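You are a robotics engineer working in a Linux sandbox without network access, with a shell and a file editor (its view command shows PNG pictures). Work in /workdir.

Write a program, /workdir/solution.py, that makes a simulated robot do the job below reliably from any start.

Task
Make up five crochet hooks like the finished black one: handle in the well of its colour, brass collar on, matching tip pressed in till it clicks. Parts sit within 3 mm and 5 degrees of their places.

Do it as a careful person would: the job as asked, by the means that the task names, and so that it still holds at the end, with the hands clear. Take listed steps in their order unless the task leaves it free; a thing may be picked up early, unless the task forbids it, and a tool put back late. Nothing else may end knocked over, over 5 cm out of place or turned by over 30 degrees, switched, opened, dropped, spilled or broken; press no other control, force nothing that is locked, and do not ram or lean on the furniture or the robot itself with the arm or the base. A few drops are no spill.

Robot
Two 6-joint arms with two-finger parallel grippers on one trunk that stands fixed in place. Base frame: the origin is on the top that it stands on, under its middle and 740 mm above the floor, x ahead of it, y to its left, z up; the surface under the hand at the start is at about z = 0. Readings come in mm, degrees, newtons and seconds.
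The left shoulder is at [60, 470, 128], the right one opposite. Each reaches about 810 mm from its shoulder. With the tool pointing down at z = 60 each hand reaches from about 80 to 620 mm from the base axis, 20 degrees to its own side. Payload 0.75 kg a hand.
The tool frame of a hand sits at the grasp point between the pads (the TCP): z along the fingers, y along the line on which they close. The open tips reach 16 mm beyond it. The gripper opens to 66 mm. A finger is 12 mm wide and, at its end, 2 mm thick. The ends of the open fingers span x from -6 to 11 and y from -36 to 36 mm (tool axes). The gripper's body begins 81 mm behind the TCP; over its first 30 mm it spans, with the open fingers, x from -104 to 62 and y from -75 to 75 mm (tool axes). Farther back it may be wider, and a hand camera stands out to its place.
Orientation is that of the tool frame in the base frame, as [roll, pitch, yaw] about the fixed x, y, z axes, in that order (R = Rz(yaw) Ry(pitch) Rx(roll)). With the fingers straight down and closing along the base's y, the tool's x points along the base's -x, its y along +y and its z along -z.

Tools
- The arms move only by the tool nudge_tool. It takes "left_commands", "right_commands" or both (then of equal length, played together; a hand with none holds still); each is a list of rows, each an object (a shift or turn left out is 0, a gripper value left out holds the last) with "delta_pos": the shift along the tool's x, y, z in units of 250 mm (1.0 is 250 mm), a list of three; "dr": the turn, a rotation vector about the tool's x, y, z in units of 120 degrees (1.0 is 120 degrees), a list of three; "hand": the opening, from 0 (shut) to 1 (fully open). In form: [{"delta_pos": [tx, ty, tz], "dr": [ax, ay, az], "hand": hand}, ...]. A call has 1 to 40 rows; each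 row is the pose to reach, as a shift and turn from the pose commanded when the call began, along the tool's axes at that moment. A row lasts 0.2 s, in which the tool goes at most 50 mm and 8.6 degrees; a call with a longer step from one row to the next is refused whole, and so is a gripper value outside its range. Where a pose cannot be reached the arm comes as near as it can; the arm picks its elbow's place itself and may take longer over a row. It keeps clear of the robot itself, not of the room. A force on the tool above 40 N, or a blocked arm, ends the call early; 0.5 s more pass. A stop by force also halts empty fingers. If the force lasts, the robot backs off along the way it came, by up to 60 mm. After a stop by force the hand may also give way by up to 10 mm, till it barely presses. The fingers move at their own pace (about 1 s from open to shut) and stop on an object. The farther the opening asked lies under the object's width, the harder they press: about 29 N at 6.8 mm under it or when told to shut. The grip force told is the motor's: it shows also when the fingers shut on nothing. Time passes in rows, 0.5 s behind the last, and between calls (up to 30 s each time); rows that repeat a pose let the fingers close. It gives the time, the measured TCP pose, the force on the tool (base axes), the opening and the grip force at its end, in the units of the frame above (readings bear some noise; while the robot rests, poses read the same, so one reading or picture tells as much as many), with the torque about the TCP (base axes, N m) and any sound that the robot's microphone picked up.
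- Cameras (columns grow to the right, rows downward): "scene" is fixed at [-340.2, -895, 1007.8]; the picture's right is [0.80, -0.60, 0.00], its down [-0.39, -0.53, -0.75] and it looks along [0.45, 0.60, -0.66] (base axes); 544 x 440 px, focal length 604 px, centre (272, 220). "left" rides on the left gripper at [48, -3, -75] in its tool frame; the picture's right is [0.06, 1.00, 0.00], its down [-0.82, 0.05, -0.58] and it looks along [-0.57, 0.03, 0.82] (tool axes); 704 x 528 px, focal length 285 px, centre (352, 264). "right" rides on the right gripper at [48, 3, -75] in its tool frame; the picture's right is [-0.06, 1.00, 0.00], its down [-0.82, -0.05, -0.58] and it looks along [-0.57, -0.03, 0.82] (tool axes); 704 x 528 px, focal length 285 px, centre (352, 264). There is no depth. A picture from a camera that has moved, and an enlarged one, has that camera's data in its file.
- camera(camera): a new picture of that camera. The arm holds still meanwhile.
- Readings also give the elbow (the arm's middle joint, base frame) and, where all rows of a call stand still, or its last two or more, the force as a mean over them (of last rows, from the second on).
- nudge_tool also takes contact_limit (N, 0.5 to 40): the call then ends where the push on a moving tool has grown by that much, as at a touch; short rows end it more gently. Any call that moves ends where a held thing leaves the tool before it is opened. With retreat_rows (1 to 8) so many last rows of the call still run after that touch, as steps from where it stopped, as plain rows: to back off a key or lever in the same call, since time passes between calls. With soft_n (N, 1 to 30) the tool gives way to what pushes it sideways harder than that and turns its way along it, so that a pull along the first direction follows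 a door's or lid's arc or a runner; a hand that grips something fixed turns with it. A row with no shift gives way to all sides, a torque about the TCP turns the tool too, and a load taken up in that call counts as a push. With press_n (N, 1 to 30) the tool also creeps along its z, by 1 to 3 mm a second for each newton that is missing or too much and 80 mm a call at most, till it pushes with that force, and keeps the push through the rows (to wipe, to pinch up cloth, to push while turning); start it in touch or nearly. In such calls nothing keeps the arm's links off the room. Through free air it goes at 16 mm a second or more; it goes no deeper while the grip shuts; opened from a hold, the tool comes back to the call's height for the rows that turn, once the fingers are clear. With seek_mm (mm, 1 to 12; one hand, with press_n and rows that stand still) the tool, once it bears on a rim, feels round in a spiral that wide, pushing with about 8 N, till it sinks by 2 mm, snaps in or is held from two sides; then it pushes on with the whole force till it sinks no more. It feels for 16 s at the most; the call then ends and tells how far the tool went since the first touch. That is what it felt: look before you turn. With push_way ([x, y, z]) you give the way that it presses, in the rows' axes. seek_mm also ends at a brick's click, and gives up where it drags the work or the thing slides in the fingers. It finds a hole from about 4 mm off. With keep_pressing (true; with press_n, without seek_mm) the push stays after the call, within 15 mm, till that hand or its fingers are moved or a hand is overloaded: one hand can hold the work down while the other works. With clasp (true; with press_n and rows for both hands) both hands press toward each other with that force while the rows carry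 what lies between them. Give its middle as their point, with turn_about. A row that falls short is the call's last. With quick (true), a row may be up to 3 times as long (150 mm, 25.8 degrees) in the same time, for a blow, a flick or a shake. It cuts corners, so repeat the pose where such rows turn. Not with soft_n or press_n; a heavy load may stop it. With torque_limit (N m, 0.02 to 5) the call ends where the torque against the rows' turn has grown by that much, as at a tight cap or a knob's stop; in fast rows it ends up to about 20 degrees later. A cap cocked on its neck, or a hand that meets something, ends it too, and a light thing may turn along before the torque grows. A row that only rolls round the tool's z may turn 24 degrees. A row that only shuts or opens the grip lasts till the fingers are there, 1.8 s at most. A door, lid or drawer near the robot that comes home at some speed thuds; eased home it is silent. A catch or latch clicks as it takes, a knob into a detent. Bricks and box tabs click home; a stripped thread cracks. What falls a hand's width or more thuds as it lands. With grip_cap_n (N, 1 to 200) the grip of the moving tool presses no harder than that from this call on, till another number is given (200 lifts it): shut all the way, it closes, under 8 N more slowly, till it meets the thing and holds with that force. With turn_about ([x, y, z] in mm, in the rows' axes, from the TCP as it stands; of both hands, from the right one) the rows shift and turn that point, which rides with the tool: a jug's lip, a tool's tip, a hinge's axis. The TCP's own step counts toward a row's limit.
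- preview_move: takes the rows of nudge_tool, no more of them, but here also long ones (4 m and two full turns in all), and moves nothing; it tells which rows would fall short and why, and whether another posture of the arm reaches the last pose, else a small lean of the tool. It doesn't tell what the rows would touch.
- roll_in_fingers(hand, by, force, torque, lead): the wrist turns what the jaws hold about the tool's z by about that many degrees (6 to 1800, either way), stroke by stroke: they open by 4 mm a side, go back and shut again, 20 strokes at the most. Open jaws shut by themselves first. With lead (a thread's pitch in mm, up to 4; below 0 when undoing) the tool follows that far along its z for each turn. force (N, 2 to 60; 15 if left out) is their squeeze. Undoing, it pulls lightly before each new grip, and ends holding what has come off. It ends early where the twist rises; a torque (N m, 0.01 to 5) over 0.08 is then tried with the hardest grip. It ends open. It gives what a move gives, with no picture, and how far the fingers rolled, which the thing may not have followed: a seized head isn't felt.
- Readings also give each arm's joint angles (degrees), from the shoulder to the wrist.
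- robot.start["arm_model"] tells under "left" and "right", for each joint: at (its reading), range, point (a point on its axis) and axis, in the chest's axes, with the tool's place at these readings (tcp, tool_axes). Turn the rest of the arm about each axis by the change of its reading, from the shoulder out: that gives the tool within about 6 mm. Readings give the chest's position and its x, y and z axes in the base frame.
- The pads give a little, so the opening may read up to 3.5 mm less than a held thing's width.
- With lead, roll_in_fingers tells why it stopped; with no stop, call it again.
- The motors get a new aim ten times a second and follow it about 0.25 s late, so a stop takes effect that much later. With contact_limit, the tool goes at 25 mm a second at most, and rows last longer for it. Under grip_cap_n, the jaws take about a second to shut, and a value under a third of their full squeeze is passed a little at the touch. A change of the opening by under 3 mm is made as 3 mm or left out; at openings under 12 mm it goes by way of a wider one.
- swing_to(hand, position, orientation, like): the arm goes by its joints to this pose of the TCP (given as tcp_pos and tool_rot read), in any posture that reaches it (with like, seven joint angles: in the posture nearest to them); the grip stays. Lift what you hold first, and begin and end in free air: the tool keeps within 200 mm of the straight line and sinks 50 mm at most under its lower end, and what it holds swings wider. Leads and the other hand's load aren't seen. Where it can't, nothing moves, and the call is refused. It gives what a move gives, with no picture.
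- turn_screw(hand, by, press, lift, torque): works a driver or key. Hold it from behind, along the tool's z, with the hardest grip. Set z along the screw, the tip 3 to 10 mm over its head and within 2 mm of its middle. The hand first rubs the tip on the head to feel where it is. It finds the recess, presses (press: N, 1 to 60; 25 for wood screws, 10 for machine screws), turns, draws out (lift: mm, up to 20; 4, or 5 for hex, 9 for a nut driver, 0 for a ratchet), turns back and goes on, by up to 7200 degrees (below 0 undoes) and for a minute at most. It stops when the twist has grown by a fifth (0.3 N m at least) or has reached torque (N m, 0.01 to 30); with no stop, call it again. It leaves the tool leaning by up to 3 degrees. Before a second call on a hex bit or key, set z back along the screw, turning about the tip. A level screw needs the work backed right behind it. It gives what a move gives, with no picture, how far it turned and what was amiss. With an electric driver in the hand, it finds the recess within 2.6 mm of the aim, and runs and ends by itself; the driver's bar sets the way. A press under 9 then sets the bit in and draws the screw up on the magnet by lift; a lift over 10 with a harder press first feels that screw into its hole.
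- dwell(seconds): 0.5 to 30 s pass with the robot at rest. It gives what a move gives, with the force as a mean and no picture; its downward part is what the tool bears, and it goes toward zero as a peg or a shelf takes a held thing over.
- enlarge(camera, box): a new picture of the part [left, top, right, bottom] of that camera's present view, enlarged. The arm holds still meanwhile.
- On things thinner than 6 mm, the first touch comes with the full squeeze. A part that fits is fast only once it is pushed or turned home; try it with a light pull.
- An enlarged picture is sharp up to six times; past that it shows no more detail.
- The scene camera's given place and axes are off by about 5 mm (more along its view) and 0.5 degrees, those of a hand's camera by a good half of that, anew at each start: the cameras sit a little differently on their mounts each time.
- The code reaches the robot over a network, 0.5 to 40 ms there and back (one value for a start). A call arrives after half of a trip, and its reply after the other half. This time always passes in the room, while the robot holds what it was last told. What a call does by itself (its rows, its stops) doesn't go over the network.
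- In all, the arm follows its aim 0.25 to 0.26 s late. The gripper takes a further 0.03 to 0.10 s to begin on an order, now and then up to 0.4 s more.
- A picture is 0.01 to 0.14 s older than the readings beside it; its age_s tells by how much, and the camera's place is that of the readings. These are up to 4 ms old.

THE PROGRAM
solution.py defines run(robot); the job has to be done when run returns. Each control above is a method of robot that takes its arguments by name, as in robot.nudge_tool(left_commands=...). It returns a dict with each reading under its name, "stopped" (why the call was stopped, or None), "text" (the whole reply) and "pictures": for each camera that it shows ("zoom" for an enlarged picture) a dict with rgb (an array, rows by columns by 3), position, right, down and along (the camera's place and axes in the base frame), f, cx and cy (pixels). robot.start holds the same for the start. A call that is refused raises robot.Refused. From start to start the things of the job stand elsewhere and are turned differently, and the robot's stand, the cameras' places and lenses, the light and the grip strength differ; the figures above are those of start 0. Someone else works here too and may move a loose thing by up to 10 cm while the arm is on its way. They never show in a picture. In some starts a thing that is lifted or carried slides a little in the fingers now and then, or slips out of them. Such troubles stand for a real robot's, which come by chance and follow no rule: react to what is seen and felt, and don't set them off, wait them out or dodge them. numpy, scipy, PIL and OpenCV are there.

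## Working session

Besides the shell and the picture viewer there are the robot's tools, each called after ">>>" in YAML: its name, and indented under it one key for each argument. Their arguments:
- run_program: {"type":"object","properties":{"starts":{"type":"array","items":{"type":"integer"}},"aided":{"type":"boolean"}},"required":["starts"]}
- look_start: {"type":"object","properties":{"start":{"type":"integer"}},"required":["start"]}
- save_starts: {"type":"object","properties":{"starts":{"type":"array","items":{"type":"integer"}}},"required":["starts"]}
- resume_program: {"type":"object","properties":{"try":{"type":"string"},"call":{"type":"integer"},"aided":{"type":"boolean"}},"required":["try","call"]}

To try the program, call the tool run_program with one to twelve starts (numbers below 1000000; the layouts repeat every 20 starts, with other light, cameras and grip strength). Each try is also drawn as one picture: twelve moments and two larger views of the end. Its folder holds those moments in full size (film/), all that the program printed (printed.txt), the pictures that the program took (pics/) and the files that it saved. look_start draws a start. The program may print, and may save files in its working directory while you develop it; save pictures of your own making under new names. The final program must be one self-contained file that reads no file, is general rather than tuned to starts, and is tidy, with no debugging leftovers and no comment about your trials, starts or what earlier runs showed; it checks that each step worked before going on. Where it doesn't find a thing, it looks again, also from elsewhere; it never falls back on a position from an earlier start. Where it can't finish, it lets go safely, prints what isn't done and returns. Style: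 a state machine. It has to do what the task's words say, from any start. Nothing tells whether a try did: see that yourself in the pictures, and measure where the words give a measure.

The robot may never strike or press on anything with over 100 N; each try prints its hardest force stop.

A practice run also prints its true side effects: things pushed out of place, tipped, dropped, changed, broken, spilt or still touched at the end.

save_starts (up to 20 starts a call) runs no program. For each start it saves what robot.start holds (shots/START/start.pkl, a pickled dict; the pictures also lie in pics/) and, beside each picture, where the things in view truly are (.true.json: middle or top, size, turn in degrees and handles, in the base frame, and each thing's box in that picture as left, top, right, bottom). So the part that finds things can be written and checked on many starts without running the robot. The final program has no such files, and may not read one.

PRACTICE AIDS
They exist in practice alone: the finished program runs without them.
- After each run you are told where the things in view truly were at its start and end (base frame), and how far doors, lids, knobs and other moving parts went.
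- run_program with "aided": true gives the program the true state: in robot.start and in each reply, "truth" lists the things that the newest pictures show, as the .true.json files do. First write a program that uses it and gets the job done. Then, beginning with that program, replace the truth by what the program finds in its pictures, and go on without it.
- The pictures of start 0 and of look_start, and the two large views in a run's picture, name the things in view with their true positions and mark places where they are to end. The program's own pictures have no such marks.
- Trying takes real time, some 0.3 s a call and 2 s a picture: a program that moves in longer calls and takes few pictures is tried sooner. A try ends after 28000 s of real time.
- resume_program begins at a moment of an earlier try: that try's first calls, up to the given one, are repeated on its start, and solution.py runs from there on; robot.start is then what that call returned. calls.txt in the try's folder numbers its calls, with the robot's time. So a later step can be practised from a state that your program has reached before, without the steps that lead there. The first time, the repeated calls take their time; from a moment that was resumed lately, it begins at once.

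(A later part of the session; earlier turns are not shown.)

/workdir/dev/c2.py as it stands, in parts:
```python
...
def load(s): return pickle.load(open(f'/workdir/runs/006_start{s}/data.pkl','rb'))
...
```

View /tmp/a.png

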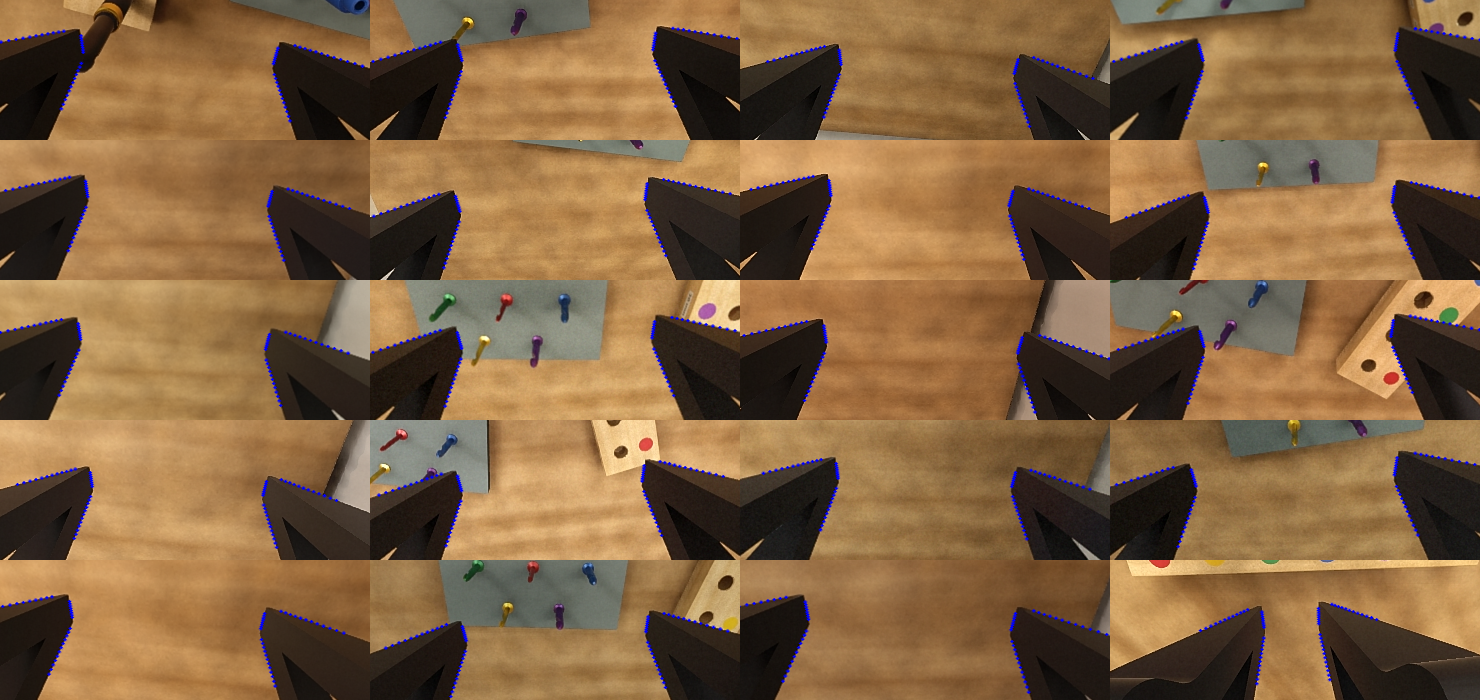

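```bash
cd /workdir; ls; ls dev runs; cat dev/base.py dev/kin.py
```

```text
dev
pics
runs
shots
solution.py
start0
dev:
a1.py
a2.py
base.py
c1.py
c2.py
c3.py
c4.py
c5.py
e1.py
e2.py
e3.py
e4.py
e5.py
kin.py
plot.py
res.pkl
vis0.py

runs:
002_start1
003_start0
004_start12
005_start12
006_start1
006_start2
006_start9
007_start10
007_start4
import numpy as np, pickle, time
from scipy.spatial.transform import Rotation as Rot
def rpy(a): return Rot.from_euler('xyz', a, degrees=True).as_matrix()
def down(yaw=0, tilt=0):
    return Rot.from_euler('z', yaw, degrees=True).as_matrix() @ rpy([180,0,180]) @ Rot.from_euler('y', tilt, degrees=True).as_matrix()
LOG=[]
class Arm:
    def __init__(s, robot, side):
        s.r=robot; s.side=side; s.last=robot.start
        s.p=s.pos().copy(); s.R=s.rot().copy()
    def pos(s): return np.array(s.last[s.side+'_tcp_pos'],float)
    def rot(s): return rpy(s.last[s.side+'_tool_rot'])
    def go(s,p,R=None,hand=None,step=35,hold=1,**kw):
        R=s.R if R is None else R
        p=np.array(p,float)
        d=s.R.T@(p-s.p); rv=Rot.from_matrix(s.R.T@R).as_rotvec(degrees=True)
        n=int(max(1,np.ceil(np.linalg.norm(d)/step),np.ceil(np.linalg.norm(rv)/7)))
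        rows=[]
        for i in list(range(1,n+1))+[n]*hold:
            row={'delta_pos':list(d*i/n/250),'dr':list(rv*i/n/120)}
            if hand is not None: row['hand']=hand
            rows.append(row)
        t=time.time()
        s.last=s.r.nudge_tool(**{s.side+'_commands':rows},**kw)
        s.p=p; s.R=R
        print(s.side,'cmd',p.round(1),'got',s.pos(),'err',(s.pos()-p).round(1),'rot err',Rot.from_matrix(s.rot()@R.T).as_rotvec(degrees=True).round(1),'F',s.last[s.side+'_wrist_force'],'w',s.last[s.side+'_grip_width'],s.last['stopped'],list(s.last.get('pictures',{})),round(time.time()-t,1))
        return s.last
def keep(name,rep):
    d={k:v for k,v in rep.items() if k!='pictures'}
    d['pictures']={c:{k:p[k] for k in p} for c,p in rep['pictures'].items()}
    pickle.dump(d,open(name+'.pkl','wb'))
import numpy as np
from scipy.spatial.transform import Rotation as Rot
def rotv(v): return Rot.from_rotvec(v).as_matrix()
def pose(R=None,p=(0,0,0)):
    T=np.eye(4); T[:3,3]=p
    if R is not None: T[:3,:3]=R
    return T
def inv(T): return pose(T[:3,:3].T,-T[:3,:3].T@T[:3,3])
class Chain:
    def __init__(s,start,side):
        m=start['arm_model'][side]
        live=[i for i,a in enumerate(m['axis']) if np.linalg.norm(a)>0.5]
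        s.live=live
        c=np.array(start['chest position'])
        s.q0=np.radians(np.array(m['at'])[live]); s.lim=np.radians(np.array(m['range'])[live])
        s.pt=np.array(m['point'])[live]+c; s.ax=np.array(m['axis'])[live]; s.ax/=np.linalg.norm(s.ax,axis=1)[:,None]
        s.T0=pose(Rot.from_matrix(np.array(m['tool_axes']).T).as_matrix(),np.array(m['tcp'])+c)
    def fk(s,q,jac=False):
        T=np.eye(4); A=[];P=[]
        Rs=Rot.from_rotvec(s.ax*(q-s.q0)[:,None]).as_matrix()
        for i in range(6):
            A.append(T[:3,:3]@s.ax[i]); P.append(T[:3,:3]@s.pt[i]+T[:3,3])
            T=T@pose(Rs[i],s.pt[i]-Rs[i]@s.pt[i])
        T=T@s.T0
        if not jac: return T
        A=np.array(A);P=np.array(P)
        return T,np.vstack([np.cross(A,T[:3,3]-P).T,A.T]),P
    def ik(s,T,q):
        q=np.array(q,float)
        for _ in range(60):
            C,J,_=s.fk(q,True)
            e=np.r_[T[:3,3]-C[:3,3],200*Rot.from_matrix(T[:3,:3]@C[:3,:3].T).as_rotvec()]
            if np.linalg.norm(e)<0.003: return q
            J[3:]*=200
            d=np.linalg.solve(J.T@J+np.eye(6)*1,J.T@e)
            q=q+d*min(1,0.4/np.abs(d).max())
        return None
```

```bash
cd /workdir; cat dev/vis0.py dev/c1.py dev/c2.py
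```

```text
import numpy as np, cv2
from scipy.spatial.transform import Rotation as Rot
from kin import *
def unit(v): 
    v=np.asarray(v,float); return v/np.maximum(np.linalg.norm(v,axis=-1,keepdims=True),1e-9)
def apply(T,P): return np.asarray(P,float)@T[:3,:3].T+T[:3,3]
class Shot:
    def __init__(s,pic):
        s.rgb=np.asarray(pic['rgb'],np.float32); s.f=pic['f']; s.c=np.array([pic['cx'],pic['cy']])-0.5
        s.T=pose(Rot.from_matrix(np.array([pic['right'],pic['down'],pic['along']]).T).as_matrix(),pic['position'])
        s.log=np.log(cv2.GaussianBlur(s.rgb,(0,0),0.8)+12)
    def px(s,Pc): return s.c+s.f*Pc[...,:2]/np.maximum(Pc[...,2:],1)
def samp(img,uv):
    uv=uv.astype(np.float32); sh=uv.shape[:-1]; uv=uv.reshape(sh[0],-1,2)
    return cv2.remap(img,uv[...,0],uv[...,1],cv2.INTER_LINEAR,borderMode=cv2.BORDER_REPLICATE).reshape(*sh,-1)
def measure(shot,u,n,W,R):
    k=np.arange(-R-4,R+4.01,0.5); t=np.c_[-n[:,1],n[:,0]]
    uv=u[:,None,None]+n[:,None,None]*k[None,:,None,None]+t[:,None,None]*np.array([-1,0,1])[None,None,:,None]
    rgb=samp(shot.rgb,uv).mean(2)
    lg=np.einsum('nkc,nc->nk',np.log(rgb+12),W)
    sc=(lg[:,:-8]+lg[:,1:-7]+lg[:,2:-6]-lg[:,8:]-lg[:,7:-1]-lg[:,6:-2])/3
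    kk=k[4:-4]
    ok=np.abs(kk)<=R
    g=np.linalg.norm(rgb[:,3:-5]-rgb[:,5:-3],axis=2)
    s=np.clip(sc,0,0.5)*np.sqrt(g)*np.exp(-0.5*(kk/R)**2)*ok
    i=s.argmax(1); r=np.arange(len(u)); j=i+4
    idx=j[:,None]+np.arange(-4,5); w=rgb[r[:,None],idx]
    d=w[:,:2].mean(1)-w[:,-2:].mean(1)
    p=np.einsum('nkc,nc->nk',w,unit(d)); gr=np.clip(p[:,:-1]-p[:,1:],0,None)
    gr=np.clip(gr-0.3*gr.max(1,keepdims=True),0,None)
    off=(gr*np.arange(-1.75,1.76,0.5)).sum(1)/np.maximum(gr.sum(1),1e-6)
    return kk[i]+off, sc[r,i]
def circ(c,r,n=16):
    a=np.arange(n)*2*np.pi/n; o=np.c_[np.cos(a),np.sin(a),0*a]
    return np.array(c)+r*o, np.c_[-o[:,1],o[:,0],0*a], o
def seg(a,b,o,n):
    a=np.array(a,float);b=np.array(b,float); t=(np.arange(n)+0.5)/n
    return a+(b-a)*t[:,None], np.tile(unit(b-a),(n,1)), np.tile(np.array(o,float),(n,1))
def geom(shot,X,P,D,O):
    Pc=apply(X,P); u=shot.px(Pc)
    t=unit(shot.px(apply(X,P+0.05*D))-u); n=np.c_[t[:,1],-t[:,0]]
    o=shot.px(apply(X,P+0.05*O))-u
    return Pc,u,n*np.where((n*o).sum(1)<0,-1,1)[:,None]
def expm(x): return pose(rotv(x[3:]),x[:3])
def draw(shot,items,z=2):
    im=cv2.resize(np.clip(shot.rgb[:,:,::-1],0,255).astype('uint8'),None,fx=z,fy=z,interpolation=cv2.INTER_CUBIC)
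    for u,col in items:
        for p in u: cv2.circle(im,tuple(((p+0.5)*z*8-4).astype(int)),8,col,-1,cv2.LINE_AA,3)
    return im
import sys; sys.path.insert(0,'/workdir/dev')
from vis0 import *
import pickle
from scipy.optimize import least_squares
CW={'red':[1,-.6,-.4],'yellow':[.4,.5,-.9],'green':[-.8,.8,0],'blue':[-.8,0,.8],'purple':[.1,-.8,.7],'black':[-.4,-.3,-.3],'dark':[-.33,-.33,-.33],'grey':[-.8,.1,.7],'light':[.2,.4,.5]}
def stand(p):
    L,Wd,pitch,wy,dy,dr,wr,x0=p
    out=[]
    for k,c in enumerate(['red','yellow','green','blue','purple','black']):
        out.append((*circ([x0+pitch*(k-2.5),dy,39],dr),c))
        if k<5: out.append((*circ([x0+pitch*(k-2.5),wy,39],wr),'dark'))
    for s in(-1,1):
        out.append((*seg([-150,s*Wd/2,39],[100,s*Wd/2,39],[0,s,0],30),'light'))
        out.append((*seg([s*L/2,-40,39],[s*L/2,40 if s<0 else -5,39],[s,0,0],10),'light'))
    return pack(out)
def pack(out): return [np.vstack([o[i] for o in out]) for i in range(3)]+[np.vstack([np.tile(CW[o[3]],(len(o[0]),1)) for o in out])]
def fingers(sh,u):
    g=cv2.dilate((sh.rgb.max(2)<70).astype('uint8'),np.ones((1,1)))
    x=np.abs(u[:,0]-352); return (u[:,1]>175+np.clip(x-105,0,None)*0.25)&(x>85)
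def coarse(sh,X,M,R=40):
    Pc,u,n=geom(sh,X,*M[:3]); best=None; ok=(u[:,0]>0)&(u[:,0]<703)&(u[:,1]>0)&(u[:,1]<527)&~fingers(sh,u)
    u=u[ok];n=n[ok];W=M[3][ok]; lg=cv2.GaussianBlur(sh.log,(0,0),1.5)
    g=np.arange(-R,R+1,3.); d=np.stack(np.meshgrid(g,g),-1).reshape(-1,2); c=u.mean(0)
    for a in np.radians([-6,-4,-2,0,2,4,6]):
      for s in (0.96,1,1.04):
        Q=np.array([[np.cos(a),-np.sin(a)],[np.sin(a),np.cos(a)]]); v=(u-c)@Q.T*s+c
        sc=np.clip(np.einsum('nkc,nc->nk',samp(lg,(v-3*n)[:,None]+d)-samp(lg,(v+3*n)[:,None]+d),W),-.1,.3).sum(0)
        if best is None or sc.max()>best[0]: best=(sc.max(),v+d[sc.argmax()])
    Pk=M[0][ok]
    f=lambda x:np.r_[(sh.px(apply(expm(x)@X,Pk))-best[1]).ravel()/3,x[:3]/3,x[3:]/0.02]
    return expm(least_squares(f,np.zeros(6)).x)@X
def corr(sh,X,M,R):
    Pc,u,n=geom(sh,X,*M[:3]); ok=(u[:,0]>6)&(u[:,0]<697)&(u[:,1]>6)&(u[:,1]<521)&~fingers(sh,u)
    off,sc=measure(sh,u,n,M[3],R); ok&=sc>0.05
    return ok,u+n*off[:,None],n
def track(sh,X,M,Rs=(8,5,3,2)):
    for R in Rs:
        ok,v,n=corr(sh,X,M,R)
        f=lambda x:((sh.px(apply(X@expm(x),M[0][ok]))-v[ok])*n[ok]).sum(1)
        X=X@expm(least_squares(f,np.zeros(6),loss='cauchy',f_scale=R/5,x_scale=[1,1,1,.01,.01,.01]).x)
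    return X
def bundle(shots,Xs,model,p,its=(5,3,2,2),fixed=()):
    p=np.array(p,float); free=[i for i in range(len(p)) if i not in fixed]
    for R in its:
        C=[corr(s,X,model(p),R) for s,X in zip(shots,Xs)]
        def f(x):
            q=p.copy(); q[free]+=x[:len(free)]; M=model(q); y=x[len(free):].reshape(-1,6)
            return np.concatenate([((s.px(apply(X@expm(e),M[0][ok]))-v[ok])*n[ok]).sum(1) for s,X,e,(ok,v,n) in zip(shots,Xs,y,C)])
        r=least_squares(f,np.zeros(len(free)+6*len(Xs)),loss='cauchy',f_scale=R/5,x_scale='jac',max_nfev=15)
        p[free]+=r.x[:len(free)]; Xs=[X@expm(e) for X,e in zip(Xs,r.x[len(free):].reshape(-1,6))]
        print(p.round(2),np.median(np.abs(r.fun)).round(3))
    return p,Xs
if __name__=='__main__':
    shots=[];Xs=[]; p=[300,80,48,12,-22,10,10,0]
    for s in [1,2,9]:
        d=pickle.load(open(f'/workdir/runs/006_start{s}/data.pkl','rb')); st=[t for t in d['start']['truth'] if t['name']=='hook stand'][0]
        Tw=pose(rotv([0,0,np.radians(st['yaw'])]),[*st['centre'][:2],0])
        for e in d['D'][13:18]:
            sh=Shot(e['pic']); X=inv(sh.T)@Tw
            X=track(sh,coarse(sh,X,stand(p)),stand(p)); shots.append(sh); Xs.append(X)
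    p,Xs=bundle(shots,Xs,stand,p)
    ims=[draw(s,[(geom(s,X,*stand(p)[:3])[1],(255,0,0))],1)[:260] for s,X in zip(shots,Xs)]
    cv2.imwrite('/tmp/a.png',cv2.resize(np.vstack([np.hstack(ims[i::5]) for i in range(5)]),None,fx=.7,fy=.7,interpolation=cv2.INTER_AREA))
from c1 import *
np.set_printoptions(suppress=True,linewidth=200)
def load(s): return pickle.load(open(f'/workdir/runs/006_start{s}/data.pkl','rb'))
def flank(X,c,r,z0,z1,n,col):
    e=inv(X)[:3,3]; d=e[:2]-c; L=np.linalg.norm(d); out=[]
    if L<r*1.5: return []
    for s in(-1,1):
        a=np.arctan2(d[1],d[0])+s*np.arccos(r/L); o=np.array([np.cos(a),np.sin(a),0]); b=np.r_[c,0]+r*o
        out.append((*seg(b+[0,0,z0],b+[0,0,z1],o,n),col))
    return out
def hboard(p,X):
    L,Wd,y0,zt,r,rb=p; out=[]; e=inv(X)[:3,3]
    for col,c in zip(['yellow','purple','green','red','blue'],[(-60,y0),(0,y0),(60,y0),(-30,y0+90),(30,y0+90)]):
        out+=flank(X,np.array(c),r,25,92,8,col)
        out.append((*circ([*c,108],rb,10),'dark'))
    for s in(-1,1):
        out.append((*seg([-L/2,s*Wd/2,zt],[L/2,s*Wd/2,zt],[0,s,0],20),'grey' if s*e[1]<Wd/2 else 'light'))
        out.append((*seg([s*L/2,-Wd/2,zt],[s*L/2,Wd/2,zt],[s,0,0],20),'grey' if s*e[0]<L/2 else 'light'))
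    return pack(out)
def tboard(p,X):
    L,Wd,y0,y1,y2,rc,rf,zf,ri=p; out=[]; e=inv(X)[:3,3]; zt=19
    for k in range(5):
        P,D,O=circ([48*(k-2),y0,31],rc); m=((e-P)*O).sum(1)<0; out.append((P[m],D[m],O[m],'yellow'))
        out.append((*circ([48*(k-2),y0,31],ri),'dark'))
    for col,c in zip(['blue','red','green','purple','yellow'],[(-70,y1),(0,y1),(70,y1),(-35,y2),(35,y2)]):
        P,D,O=circ([*c,zf],rf); m=(unit(e-P)*O).sum(1)>-0.02; out.append((P,D,O,col))
    for s in(-1,1):
        out.append((*seg([-L/2,s*Wd/2,zt],[L/2,s*Wd/2,zt],[0,s,0],20),'grey' if s*e[1]<Wd/2 else 'light'))
        out.append((*seg([s*L/2,-Wd/2,zt],[s*L/2,Wd/2,zt],[s,0,0],20),'grey' if s*e[0]<L/2 else 'light'))
    return pack(out)
def bundle2(shots,Xs,model,p,its=(8,5,3,2,2),fixed=()):
    p=np.array(p,float); free=[i for i in range(len(p)) if i not in fixed]
    for R in its:
        p0=p.copy(); M0=[model(p,X) for X in Xs]
        dM=[]
        for X,M in zip(Xs,M0):
            l=[]
            for i in free:
                q=p.copy(); q[i]+=1e-4; Mq=model(q,X)[0]; l.append((Mq-M[0])/1e-4 if Mq.shape==M[0].shape else 0*M[0])
            dM.append(np.array(l))
        C=[corr(s,X,M,R) for s,X,M in zip(shots,Xs,M0)]
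        def f(x):
            y=x[len(free):].reshape(-1,6)
            return np.concatenate([((s.px(apply(X@expm(e),(M[0]+np.tensordot(x[:len(free)],d,1))[ok]))-v[ok])*n[ok]).sum(1) for s,X,e,(ok,v,n),M,d in zip(shots,Xs,y,C,M0,dM)])
        r=least_squares(f,np.zeros(len(free)+6*len(Xs)),loss='cauchy',f_scale=R/5,x_scale='jac',max_nfev=10)
        p[free]+=r.x[:len(free)]; Xs=[X@expm(e) for X,e in zip(Xs,r.x[len(free):].reshape(-1,6))]
    print(p.round(2),np.median(np.abs(r.fun)).round(3))
    return p,Xs
if __name__=='__main__':
  res={}; DS={s:load(s) for s in [1,2,9]}; ims=[]
  for kind,model,p,sl,fixed in [('S',lambda p,X:stand(p),[300,80,48,12,-23.3,9.8,9.3,0],slice(13,18),(2,)),('H',hboard,[180,160,-45,19,9,3.6],slice(0,8),()),('C',tboard,[240,190,-55,10,65,9,7.5,21,6.8],slice(8,13),())]:
    shots=[];Xs=[];keys=[]
    for s,d in DS.items():
        T=d['start']['truth']
        if kind=='S': st=[t for t in T if t['name']=='hook stand'][0]; c=st['centre']; off=0
        if kind=='H': l=[t for t in T if t['name']=='hook handle']; st=l[0]; c=np.mean([t['centre'] for t in l],0); off=-45+36
        if kind=='C': l=[t for t in T if t['name']=='brass collar']; st=l[0]; c=np.mean([t['centre'] for t in l],0); off=-55
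        Tw=pose(rotv([0,0,np.radians(st['yaw'])]),[*c[:2],0])@pose(None,[0,-off,0])
        for i in range(len(d['D']))[sl]:
            sh=Shot(d['D'][i]['pic']); X=inv(sh.T)@Tw
            X=coarse(sh,X,model(p,X)); X=track(sh,X,model(p,X)); shots.append(sh); Xs.append(X); keys.append((s,i,Tw))
    p,Xs=bundle2(shots,Xs,model,p,fixed=fixed)
    for (s,i,Tw),X,sh in zip(keys,Xs,shots): res[s,i]=(kind,sh.T,X,Tw)
    if kind!='S': ims+=[draw(s,[(geom(s,X,*model(p,X)[:3])[1],(255,0,0))],1)[:300,100:604] for s,X in list(zip(shots,Xs))[:6]]
    if kind=='S':
        for s,d in DS.items():
            _,T0,X0,Tw=res[s,17]
            for i in range(18,len(d['D'])-3):
                sh=Shot(d['D'][i]['pic']); X=track(sh,inv(sh.T)@T0@X0,stand(p)); res[s,i]=('S',sh.T,X,Tw)
  cv2.imwrite('/tmp/a.png',np.vstack([np.hstack(ims[i*3:i*3+3]) for i in range(4)]))
  pickle.dump(res,open('/workdir/dev/res.pkl','wb'))
```

View /workdir/start0/pics/000_scene.png

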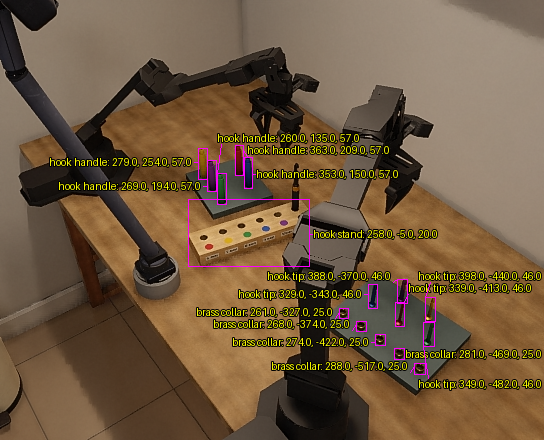

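```bash
cd /workdir; cat dev/c3.py dev/c5.py; cat dev/e5.py; ls runs/006_start1 runs/006_start1/pics | head -40
```

```text
from c2 import *
res=pickle.load(open('res.pkl','rb'))
def tool(start,side): 
    p=start['pictures'][side]; Tc=Shot(p).T
    return inv(pose(Rot.from_euler('xyz',start[side+'_tool_rot'],degrees=True).as_matrix(),start[side+'_tcp_pos']))@Tc
def logm(T): return np.r_[T[:3,3],Rot.from_matrix(T[:3,:3]).as_rotvec()]
def grav(ch,q):
    T,J,P=ch.fk(q,True); A=J[3:].T; g=np.array([0,0,-1.])
    pts=[(P[1]+P[2])/2,(P[2]+P[4])/2,(P[4]+T[:3,3])/2+T[:3,0]*-10]; m=[0.8,0.7,0.8]; first=[1,2,5]
    return np.array([sum(mm*A[j]@np.cross(p-P[j],g) for p,mm,f in zip(pts,m,first) if f>=j) for j in range(6)])/100
if __name__=='__main__':
  for s in [1,2,9]:
    d=load(s); st=d['start']
    for side in ['left','right']:
        ch=Chain(st,side); M=tool(st,side); q=ch.q0; obs=[]
        for i,e in enumerate(d['D']):
            if e['side']!=side or (s,i) not in res: continue
            kind,Tc,X,Tw=res[s,i]
            q=ch.ik(Tc@inv(M),q); obs.append((i,kind,q,X,Tw,grav(ch,q),ch.ik(e['cmd'],q)))
        def f(x,o):
            r=[]
            for i,kind,q,X,Tw,g,qc in o:
                e=x[18:21] if kind=='S' else x[21:24]
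                Tt=Tw@expm(np.r_[e[:2],0,0,0,e[2]])@inv(X)@inv(M@expm(x[6:12]))
                Tm=ch.fk(q+x[:6]+g*x[12:18]); r.append(np.r_[(Tt-Tm)[:3,3],200*Rot.from_matrix(Tt[:3,:3]@Tm[:3,:3].T).as_rotvec()])
            return np.array(r)
        o=[a for a in obs if a[0]<18]
        sg=np.r_[[.04]*6,3,3,3,.005,.005,.005,[.01]*6,.4,.4,.005,.4,.4,.005]
        x=least_squares(lambda x:np.r_[f(x,o).ravel(),x/sg],np.zeros(24),x_scale=sg).x
        print(s,side,'off',np.degrees(x[:6]).round(2),'mount',x[6:9].round(1),np.degrees(x[9:12]).round(2),'comp',np.degrees(x[12:18]).round(2),'rms',f(x,o).std(0).round(2))
        if side=='right' and s==2:
            q17=o[-1][2]
            for a in obs[9:]:
                i,kind,q,X,Tw,g,qc=a; r=f(x,[a])[0]; J=ch.fk(q,True)[1]; J[3:]*=200
                print(d['D'][i]['tag'],'cmd-read',np.degrees(qc-q).round(2),'dread',np.degrees(q-q17).round(2),'res',r[:3].round(1),np.degrees(r[3:]/200).round(2))
from c3 import *
def fmodel(p,w):
    xa,xb,zt,ux,uy,lx,ly,th=p; out=[]
    for s in(-1,1):
        A=np.array([xa,s*w/2,zt]);B=np.array([xb,s*w/2,zt]); A2=A+[0,s*th,0]
        out.append((*seg(A+(B-A)*.15,A+(B-A)*.85,[0,-s,0],8),'dark'))
        d=np.array([ux,s*uy,-1]); out.append((*seg(A2+d*2,A2+d*26,[1,0,1],12),'dark'))
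        d=np.array([lx,s*ly,-1]); out.append((*seg(B+d*2,B+d*22,[0,-s,0],12),'dark'))
    return pack(out)
def c2(sh,X,M,R):
    Pc,u,n=geom(sh,X,*M[:3]); off,sc=measure(sh,u,n,M[3],R); return sc>0.15,u+n*off[:,None],n
p=np.array([7.7,-2,15.5,.25,.4,-.35,.08,1.]); S=[]
Ms={'left':[],'right':[]}
for s in range(20):
    st=pickle.load(open(f'../shots/{s}/start.pkl','rb'))
    for side in Ms:
        M=tool(st,side); Ms[side].append(logm(M)); S.append([Shot(st['pictures'][side]),inv(M),66.,np.zeros(6)])
for side in Ms: print(np.mean(Ms[side],0).round(4),np.std(Ms[side],0).round(4))
d=load(2); M=tool(d['start'],'right'); extra=[[Shot(d['D'][-3]['pic']),inv(M),19.5,None]]
for R in(16,12,8,4,2,2):
    for e in S:
        sh,X,w,x=e; Mo=fmodel(p,w); ok,v,n=c2(sh,X@expm(x),Mo,R)
        e[3]=least_squares(lambda x:np.r_[((sh.px(apply(X@expm(x),Mo[0][ok]))-v[ok])*n[ok]).sum(1),x[:3]/30,x[3:]/0.004],x,loss='cauchy',f_scale=R/4).x
    A=S+[[extra[0][0],extra[0][1],19.5,S[5][3]]]*4
    C=[c2(sh,X@expm(x),fmodel(p,w),R) for sh,X,w,x in A]
    free=[1,3,5,7]
    def f(y):
        q=p.copy(); q[free]=y
        return np.concatenate([((sh.px(apply(X@expm(x),fmodel(q,w)[0][ok]))-v[ok])*n[ok]).sum(1) for (sh,X,w,x),(ok,v,n) in zip(A,C)])
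    r=least_squares(f,p[free],loss='cauchy',f_scale=R/4); p[free]=r.x
    xs=np.array([e[3] for e in S]); print(p.round(3),np.median(np.abs(r.fun)).round(2),xs.mean(0).round(3),xs.std(0).round(3))
print(xs[[2,3,4,5,18,19]].round(3))
ims=[draw(sh,[(geom(sh,X@expm(x),*fmodel(p,w)[:3])[1],(255,0,0))],1)[160:300,170:540] for sh,X,w,x in A[:19]+A[-1:]]
cv2.imwrite('/tmp/a.png',np.vstack([np.hstack(ims[i*4:i*4+4]) for i in range(5)]))
def run(robot):
    import io,contextlib
    R=Arm(robot,'right'); L=Arm(robot,'left'); ch=Chain(robot.start,'right'); D=[]
    def mv(q,n=1,hold=0,tag=''):
        T=ch.fk(q); d=R.R.T@(T[:3,3]-R.p); rv=Rot.from_matrix(R.R.T@T[:3,:3]).as_rotvec(degrees=True)
        rows=[{'delta_pos':list(d*i/n/250),'dr':list(rv*i/n/120)} for i in list(range(1,n+1))+[n]*hold]
        R.last=robot.nudge_tool(right_commands=rows); R.p=T[:3,3]; R.R=T[:3,:3]
        D.append((tag,q.copy(),pose(R.rot(),R.pos()),R.last['right_joint angles'],R.last['right_wrist_force'],R.last['time']))
    with contextlib.redirect_stdout(io.StringIO()):
        L.go(L.p*[1,1,0]+[0,0,250]); L.go([350,400,260],down(0))
        for site in ([300,-180,230],[330,-40,220]):
            R.go(site,down(60)); q0=ch.ik(pose(R.R,R.p),np.radians(np.array(R.last['right_joint angles'])[ch.live]))
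            for k in range(8): mv(q0,tag='still')
            amp=np.radians([0.1,0.25,0.12,0.12,0.12,0.12])
            for k in list(range(0,10))+list(range(10,-10,-1))+list(range(-10,1)): mv(q0+amp*k,n=1,tag='ramp')
            for rep in range(3):
                for z in [25,12,6,3,0,-3]:
                    mv(ch.ik(pose(down(60),np.array(site)+[0,0,z]),q0),n=3,hold=1,tag='z%d'%z)
    pickle.dump(dict(D=D,start={k:v for k,v in robot.start.items() if k!='pictures'}),open('data.pkl','wb'))
runs/006_start1:
calls.txt
data.pkl
film
film.png
pics
printed.txt
solution.py

runs/006_start1/pics:
000_left.json
000_left.png
000_right.json
000_right.png
000_scene.json
000_scene.png
003_left.json
003_left.png
006_left.json
006_left.png
008_left.json
008_left.png
010_left.json
010_left.png
013_left.json
013_left.png
015_left.json
015_left.png
017_left.json
017_left.png
020_left.json
020_left.png
023_right.json
023_right.png
026_right.json
026_right.png
028_right.json
028_right.png
031_right.json
031_right.png
```

```bash
cd /workdir; python3 - <<'E'
import pickle,numpy as np,cv2,json,glob
d=pickle.load(open('runs/006_start1/data.pkl','rb'))
D=d['D']
ims=[D[i]['pic']['rgb'][:,:,::-1] for i in (2,9,14,20)]
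cv2.imwrite('/tmp/a.png',np.vstack([np.hstack(ims[:2]),np.hstack(ims[2:])]))
for i in (2,9,14,20): print(D[i]['tag'],D[i]['side'],D[i]['pic']['position'])
for t in d['start']['truth']: print(t)
E
```

```text
H left [267.4 234.3 303.5]
C right [ 236.8 -441.1  277.5]
S right [ 345.6 -143.4  295. ]
S0 right [ 324.7 -162.9  285.6]
{'name': 'hook stand', 'centre': [309.0, -131.0, 20.0], 'size': [300.0, 80.0, 39.0], 'yaw': 23.0, 'tilt': 0, 'foot_top_z': [0.0, 39.0]}
{'name': 'hook handle', 'centre': [329.0, 197.0, 57.0], 'size': [18.0, 18.0, 102.0], 'yaw': -98.0, 'tilt': 0, 'foot_top_z': [6.0, 108.0]}
{'name': 'brass collar', 'centre': [213.0, -324.0, 25.0], 'size': [18.0, 18.0, 12.0], 'yaw': -85.0, 'tilt': 0, 'foot_top_z': [19.0, 31.0]}
{'name': 'hook handle', 'centre': [244.0, 239.0, 57.0], 'size': [18.0, 18.0, 102.0], 'yaw': -98.0, 'tilt': 0, 'foot_top_z': [6.0, 108.0]}
{'name': 'brass collar', 'centre': [217.0, -371.0, 25.0], 'size': [18.0, 18.0, 12.0], 'yaw': -85.0, 'tilt': 0, 'foot_top_z': [19.0, 31.0]}
{'name': 'hook handle', 'centre': [228.0, 120.0, 57.0], 'size': [18.0, 18.0, 102.0], 'yaw': -98.0, 'tilt': 0, 'foot_top_z': [6.0, 108.0]}
{'name': 'brass collar', 'centre': [221.0, -419.0, 25.0], 'size': [18.0, 18.0, 12.0], 'yaw': -85.0, 'tilt': 0, 'foot_top_z': [19.0, 31.0]}
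{'name': 'hook handle', 'centre': [321.0, 137.0, 57.0], 'size': [18.0, 18.0, 102.0], 'yaw': -98.0, 'tilt': 0, 'foot_top_z': [6.0, 108.0]}
{'name': 'brass collar', 'centre': [225.0, -467.0, 25.0], 'size': [18.0, 18.0, 12.0], 'yaw': -85.0, 'tilt': 0, 'foot_top_z': [19.0, 31.0]}
{'name': 'hook handle', 'centre': [236.0, 179.0, 57.0], 'size': [18.0, 18.0, 102.0], 'yaw': -98.0, 'tilt': 0, 'foot_top_z': [6.0, 108.0]}
{'name': 'brass collar', 'centre': [228.0, -515.0, 25.0], 'size': [18.0, 18.0, 12.0], 'yaw': -85.0, 'tilt': 0, 'foot_top_z': [19.0, 31.0]}
{'name': 'hook tip', 'centre': [285.0, -414.0, 46.0], 'size': [15.0, 15.0, 76.0], 'yaw': -85.0, 'tilt': 0, 'foot_top_z': [8.0, 84.0]}
{'name': 'hook tip', 'centre': [343.0, -445.0, 46.0], 'size': [15.0, 15.0, 76.0], 'yaw': -85.0, 'tilt': 0, 'foot_top_z': [8.0, 84.0]}
{'name': 'hook tip', 'centre': [291.0, -484.0, 46.0], 'size': [15.0, 15.0, 76.0], 'yaw': -85.0, 'tilt': 0, 'foot_top_z': [8.0, 84.0]}
{'name': 'hook tip', 'centre': [280.0, -344.0, 46.0], 'size': [15.0, 15.0, 76.0], 'yaw': -85.0, 'tilt': 0, 'foot_top_z': [8.0, 84.0]}
{'name': 'hook tip', 'centre': [337.0, -375.0, 46.0], 'size': [15.0, 15.0, 76.0], 'yaw': -85.0, 'tilt': 0, 'foot_top_z': [8.0, 84.0]}
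```

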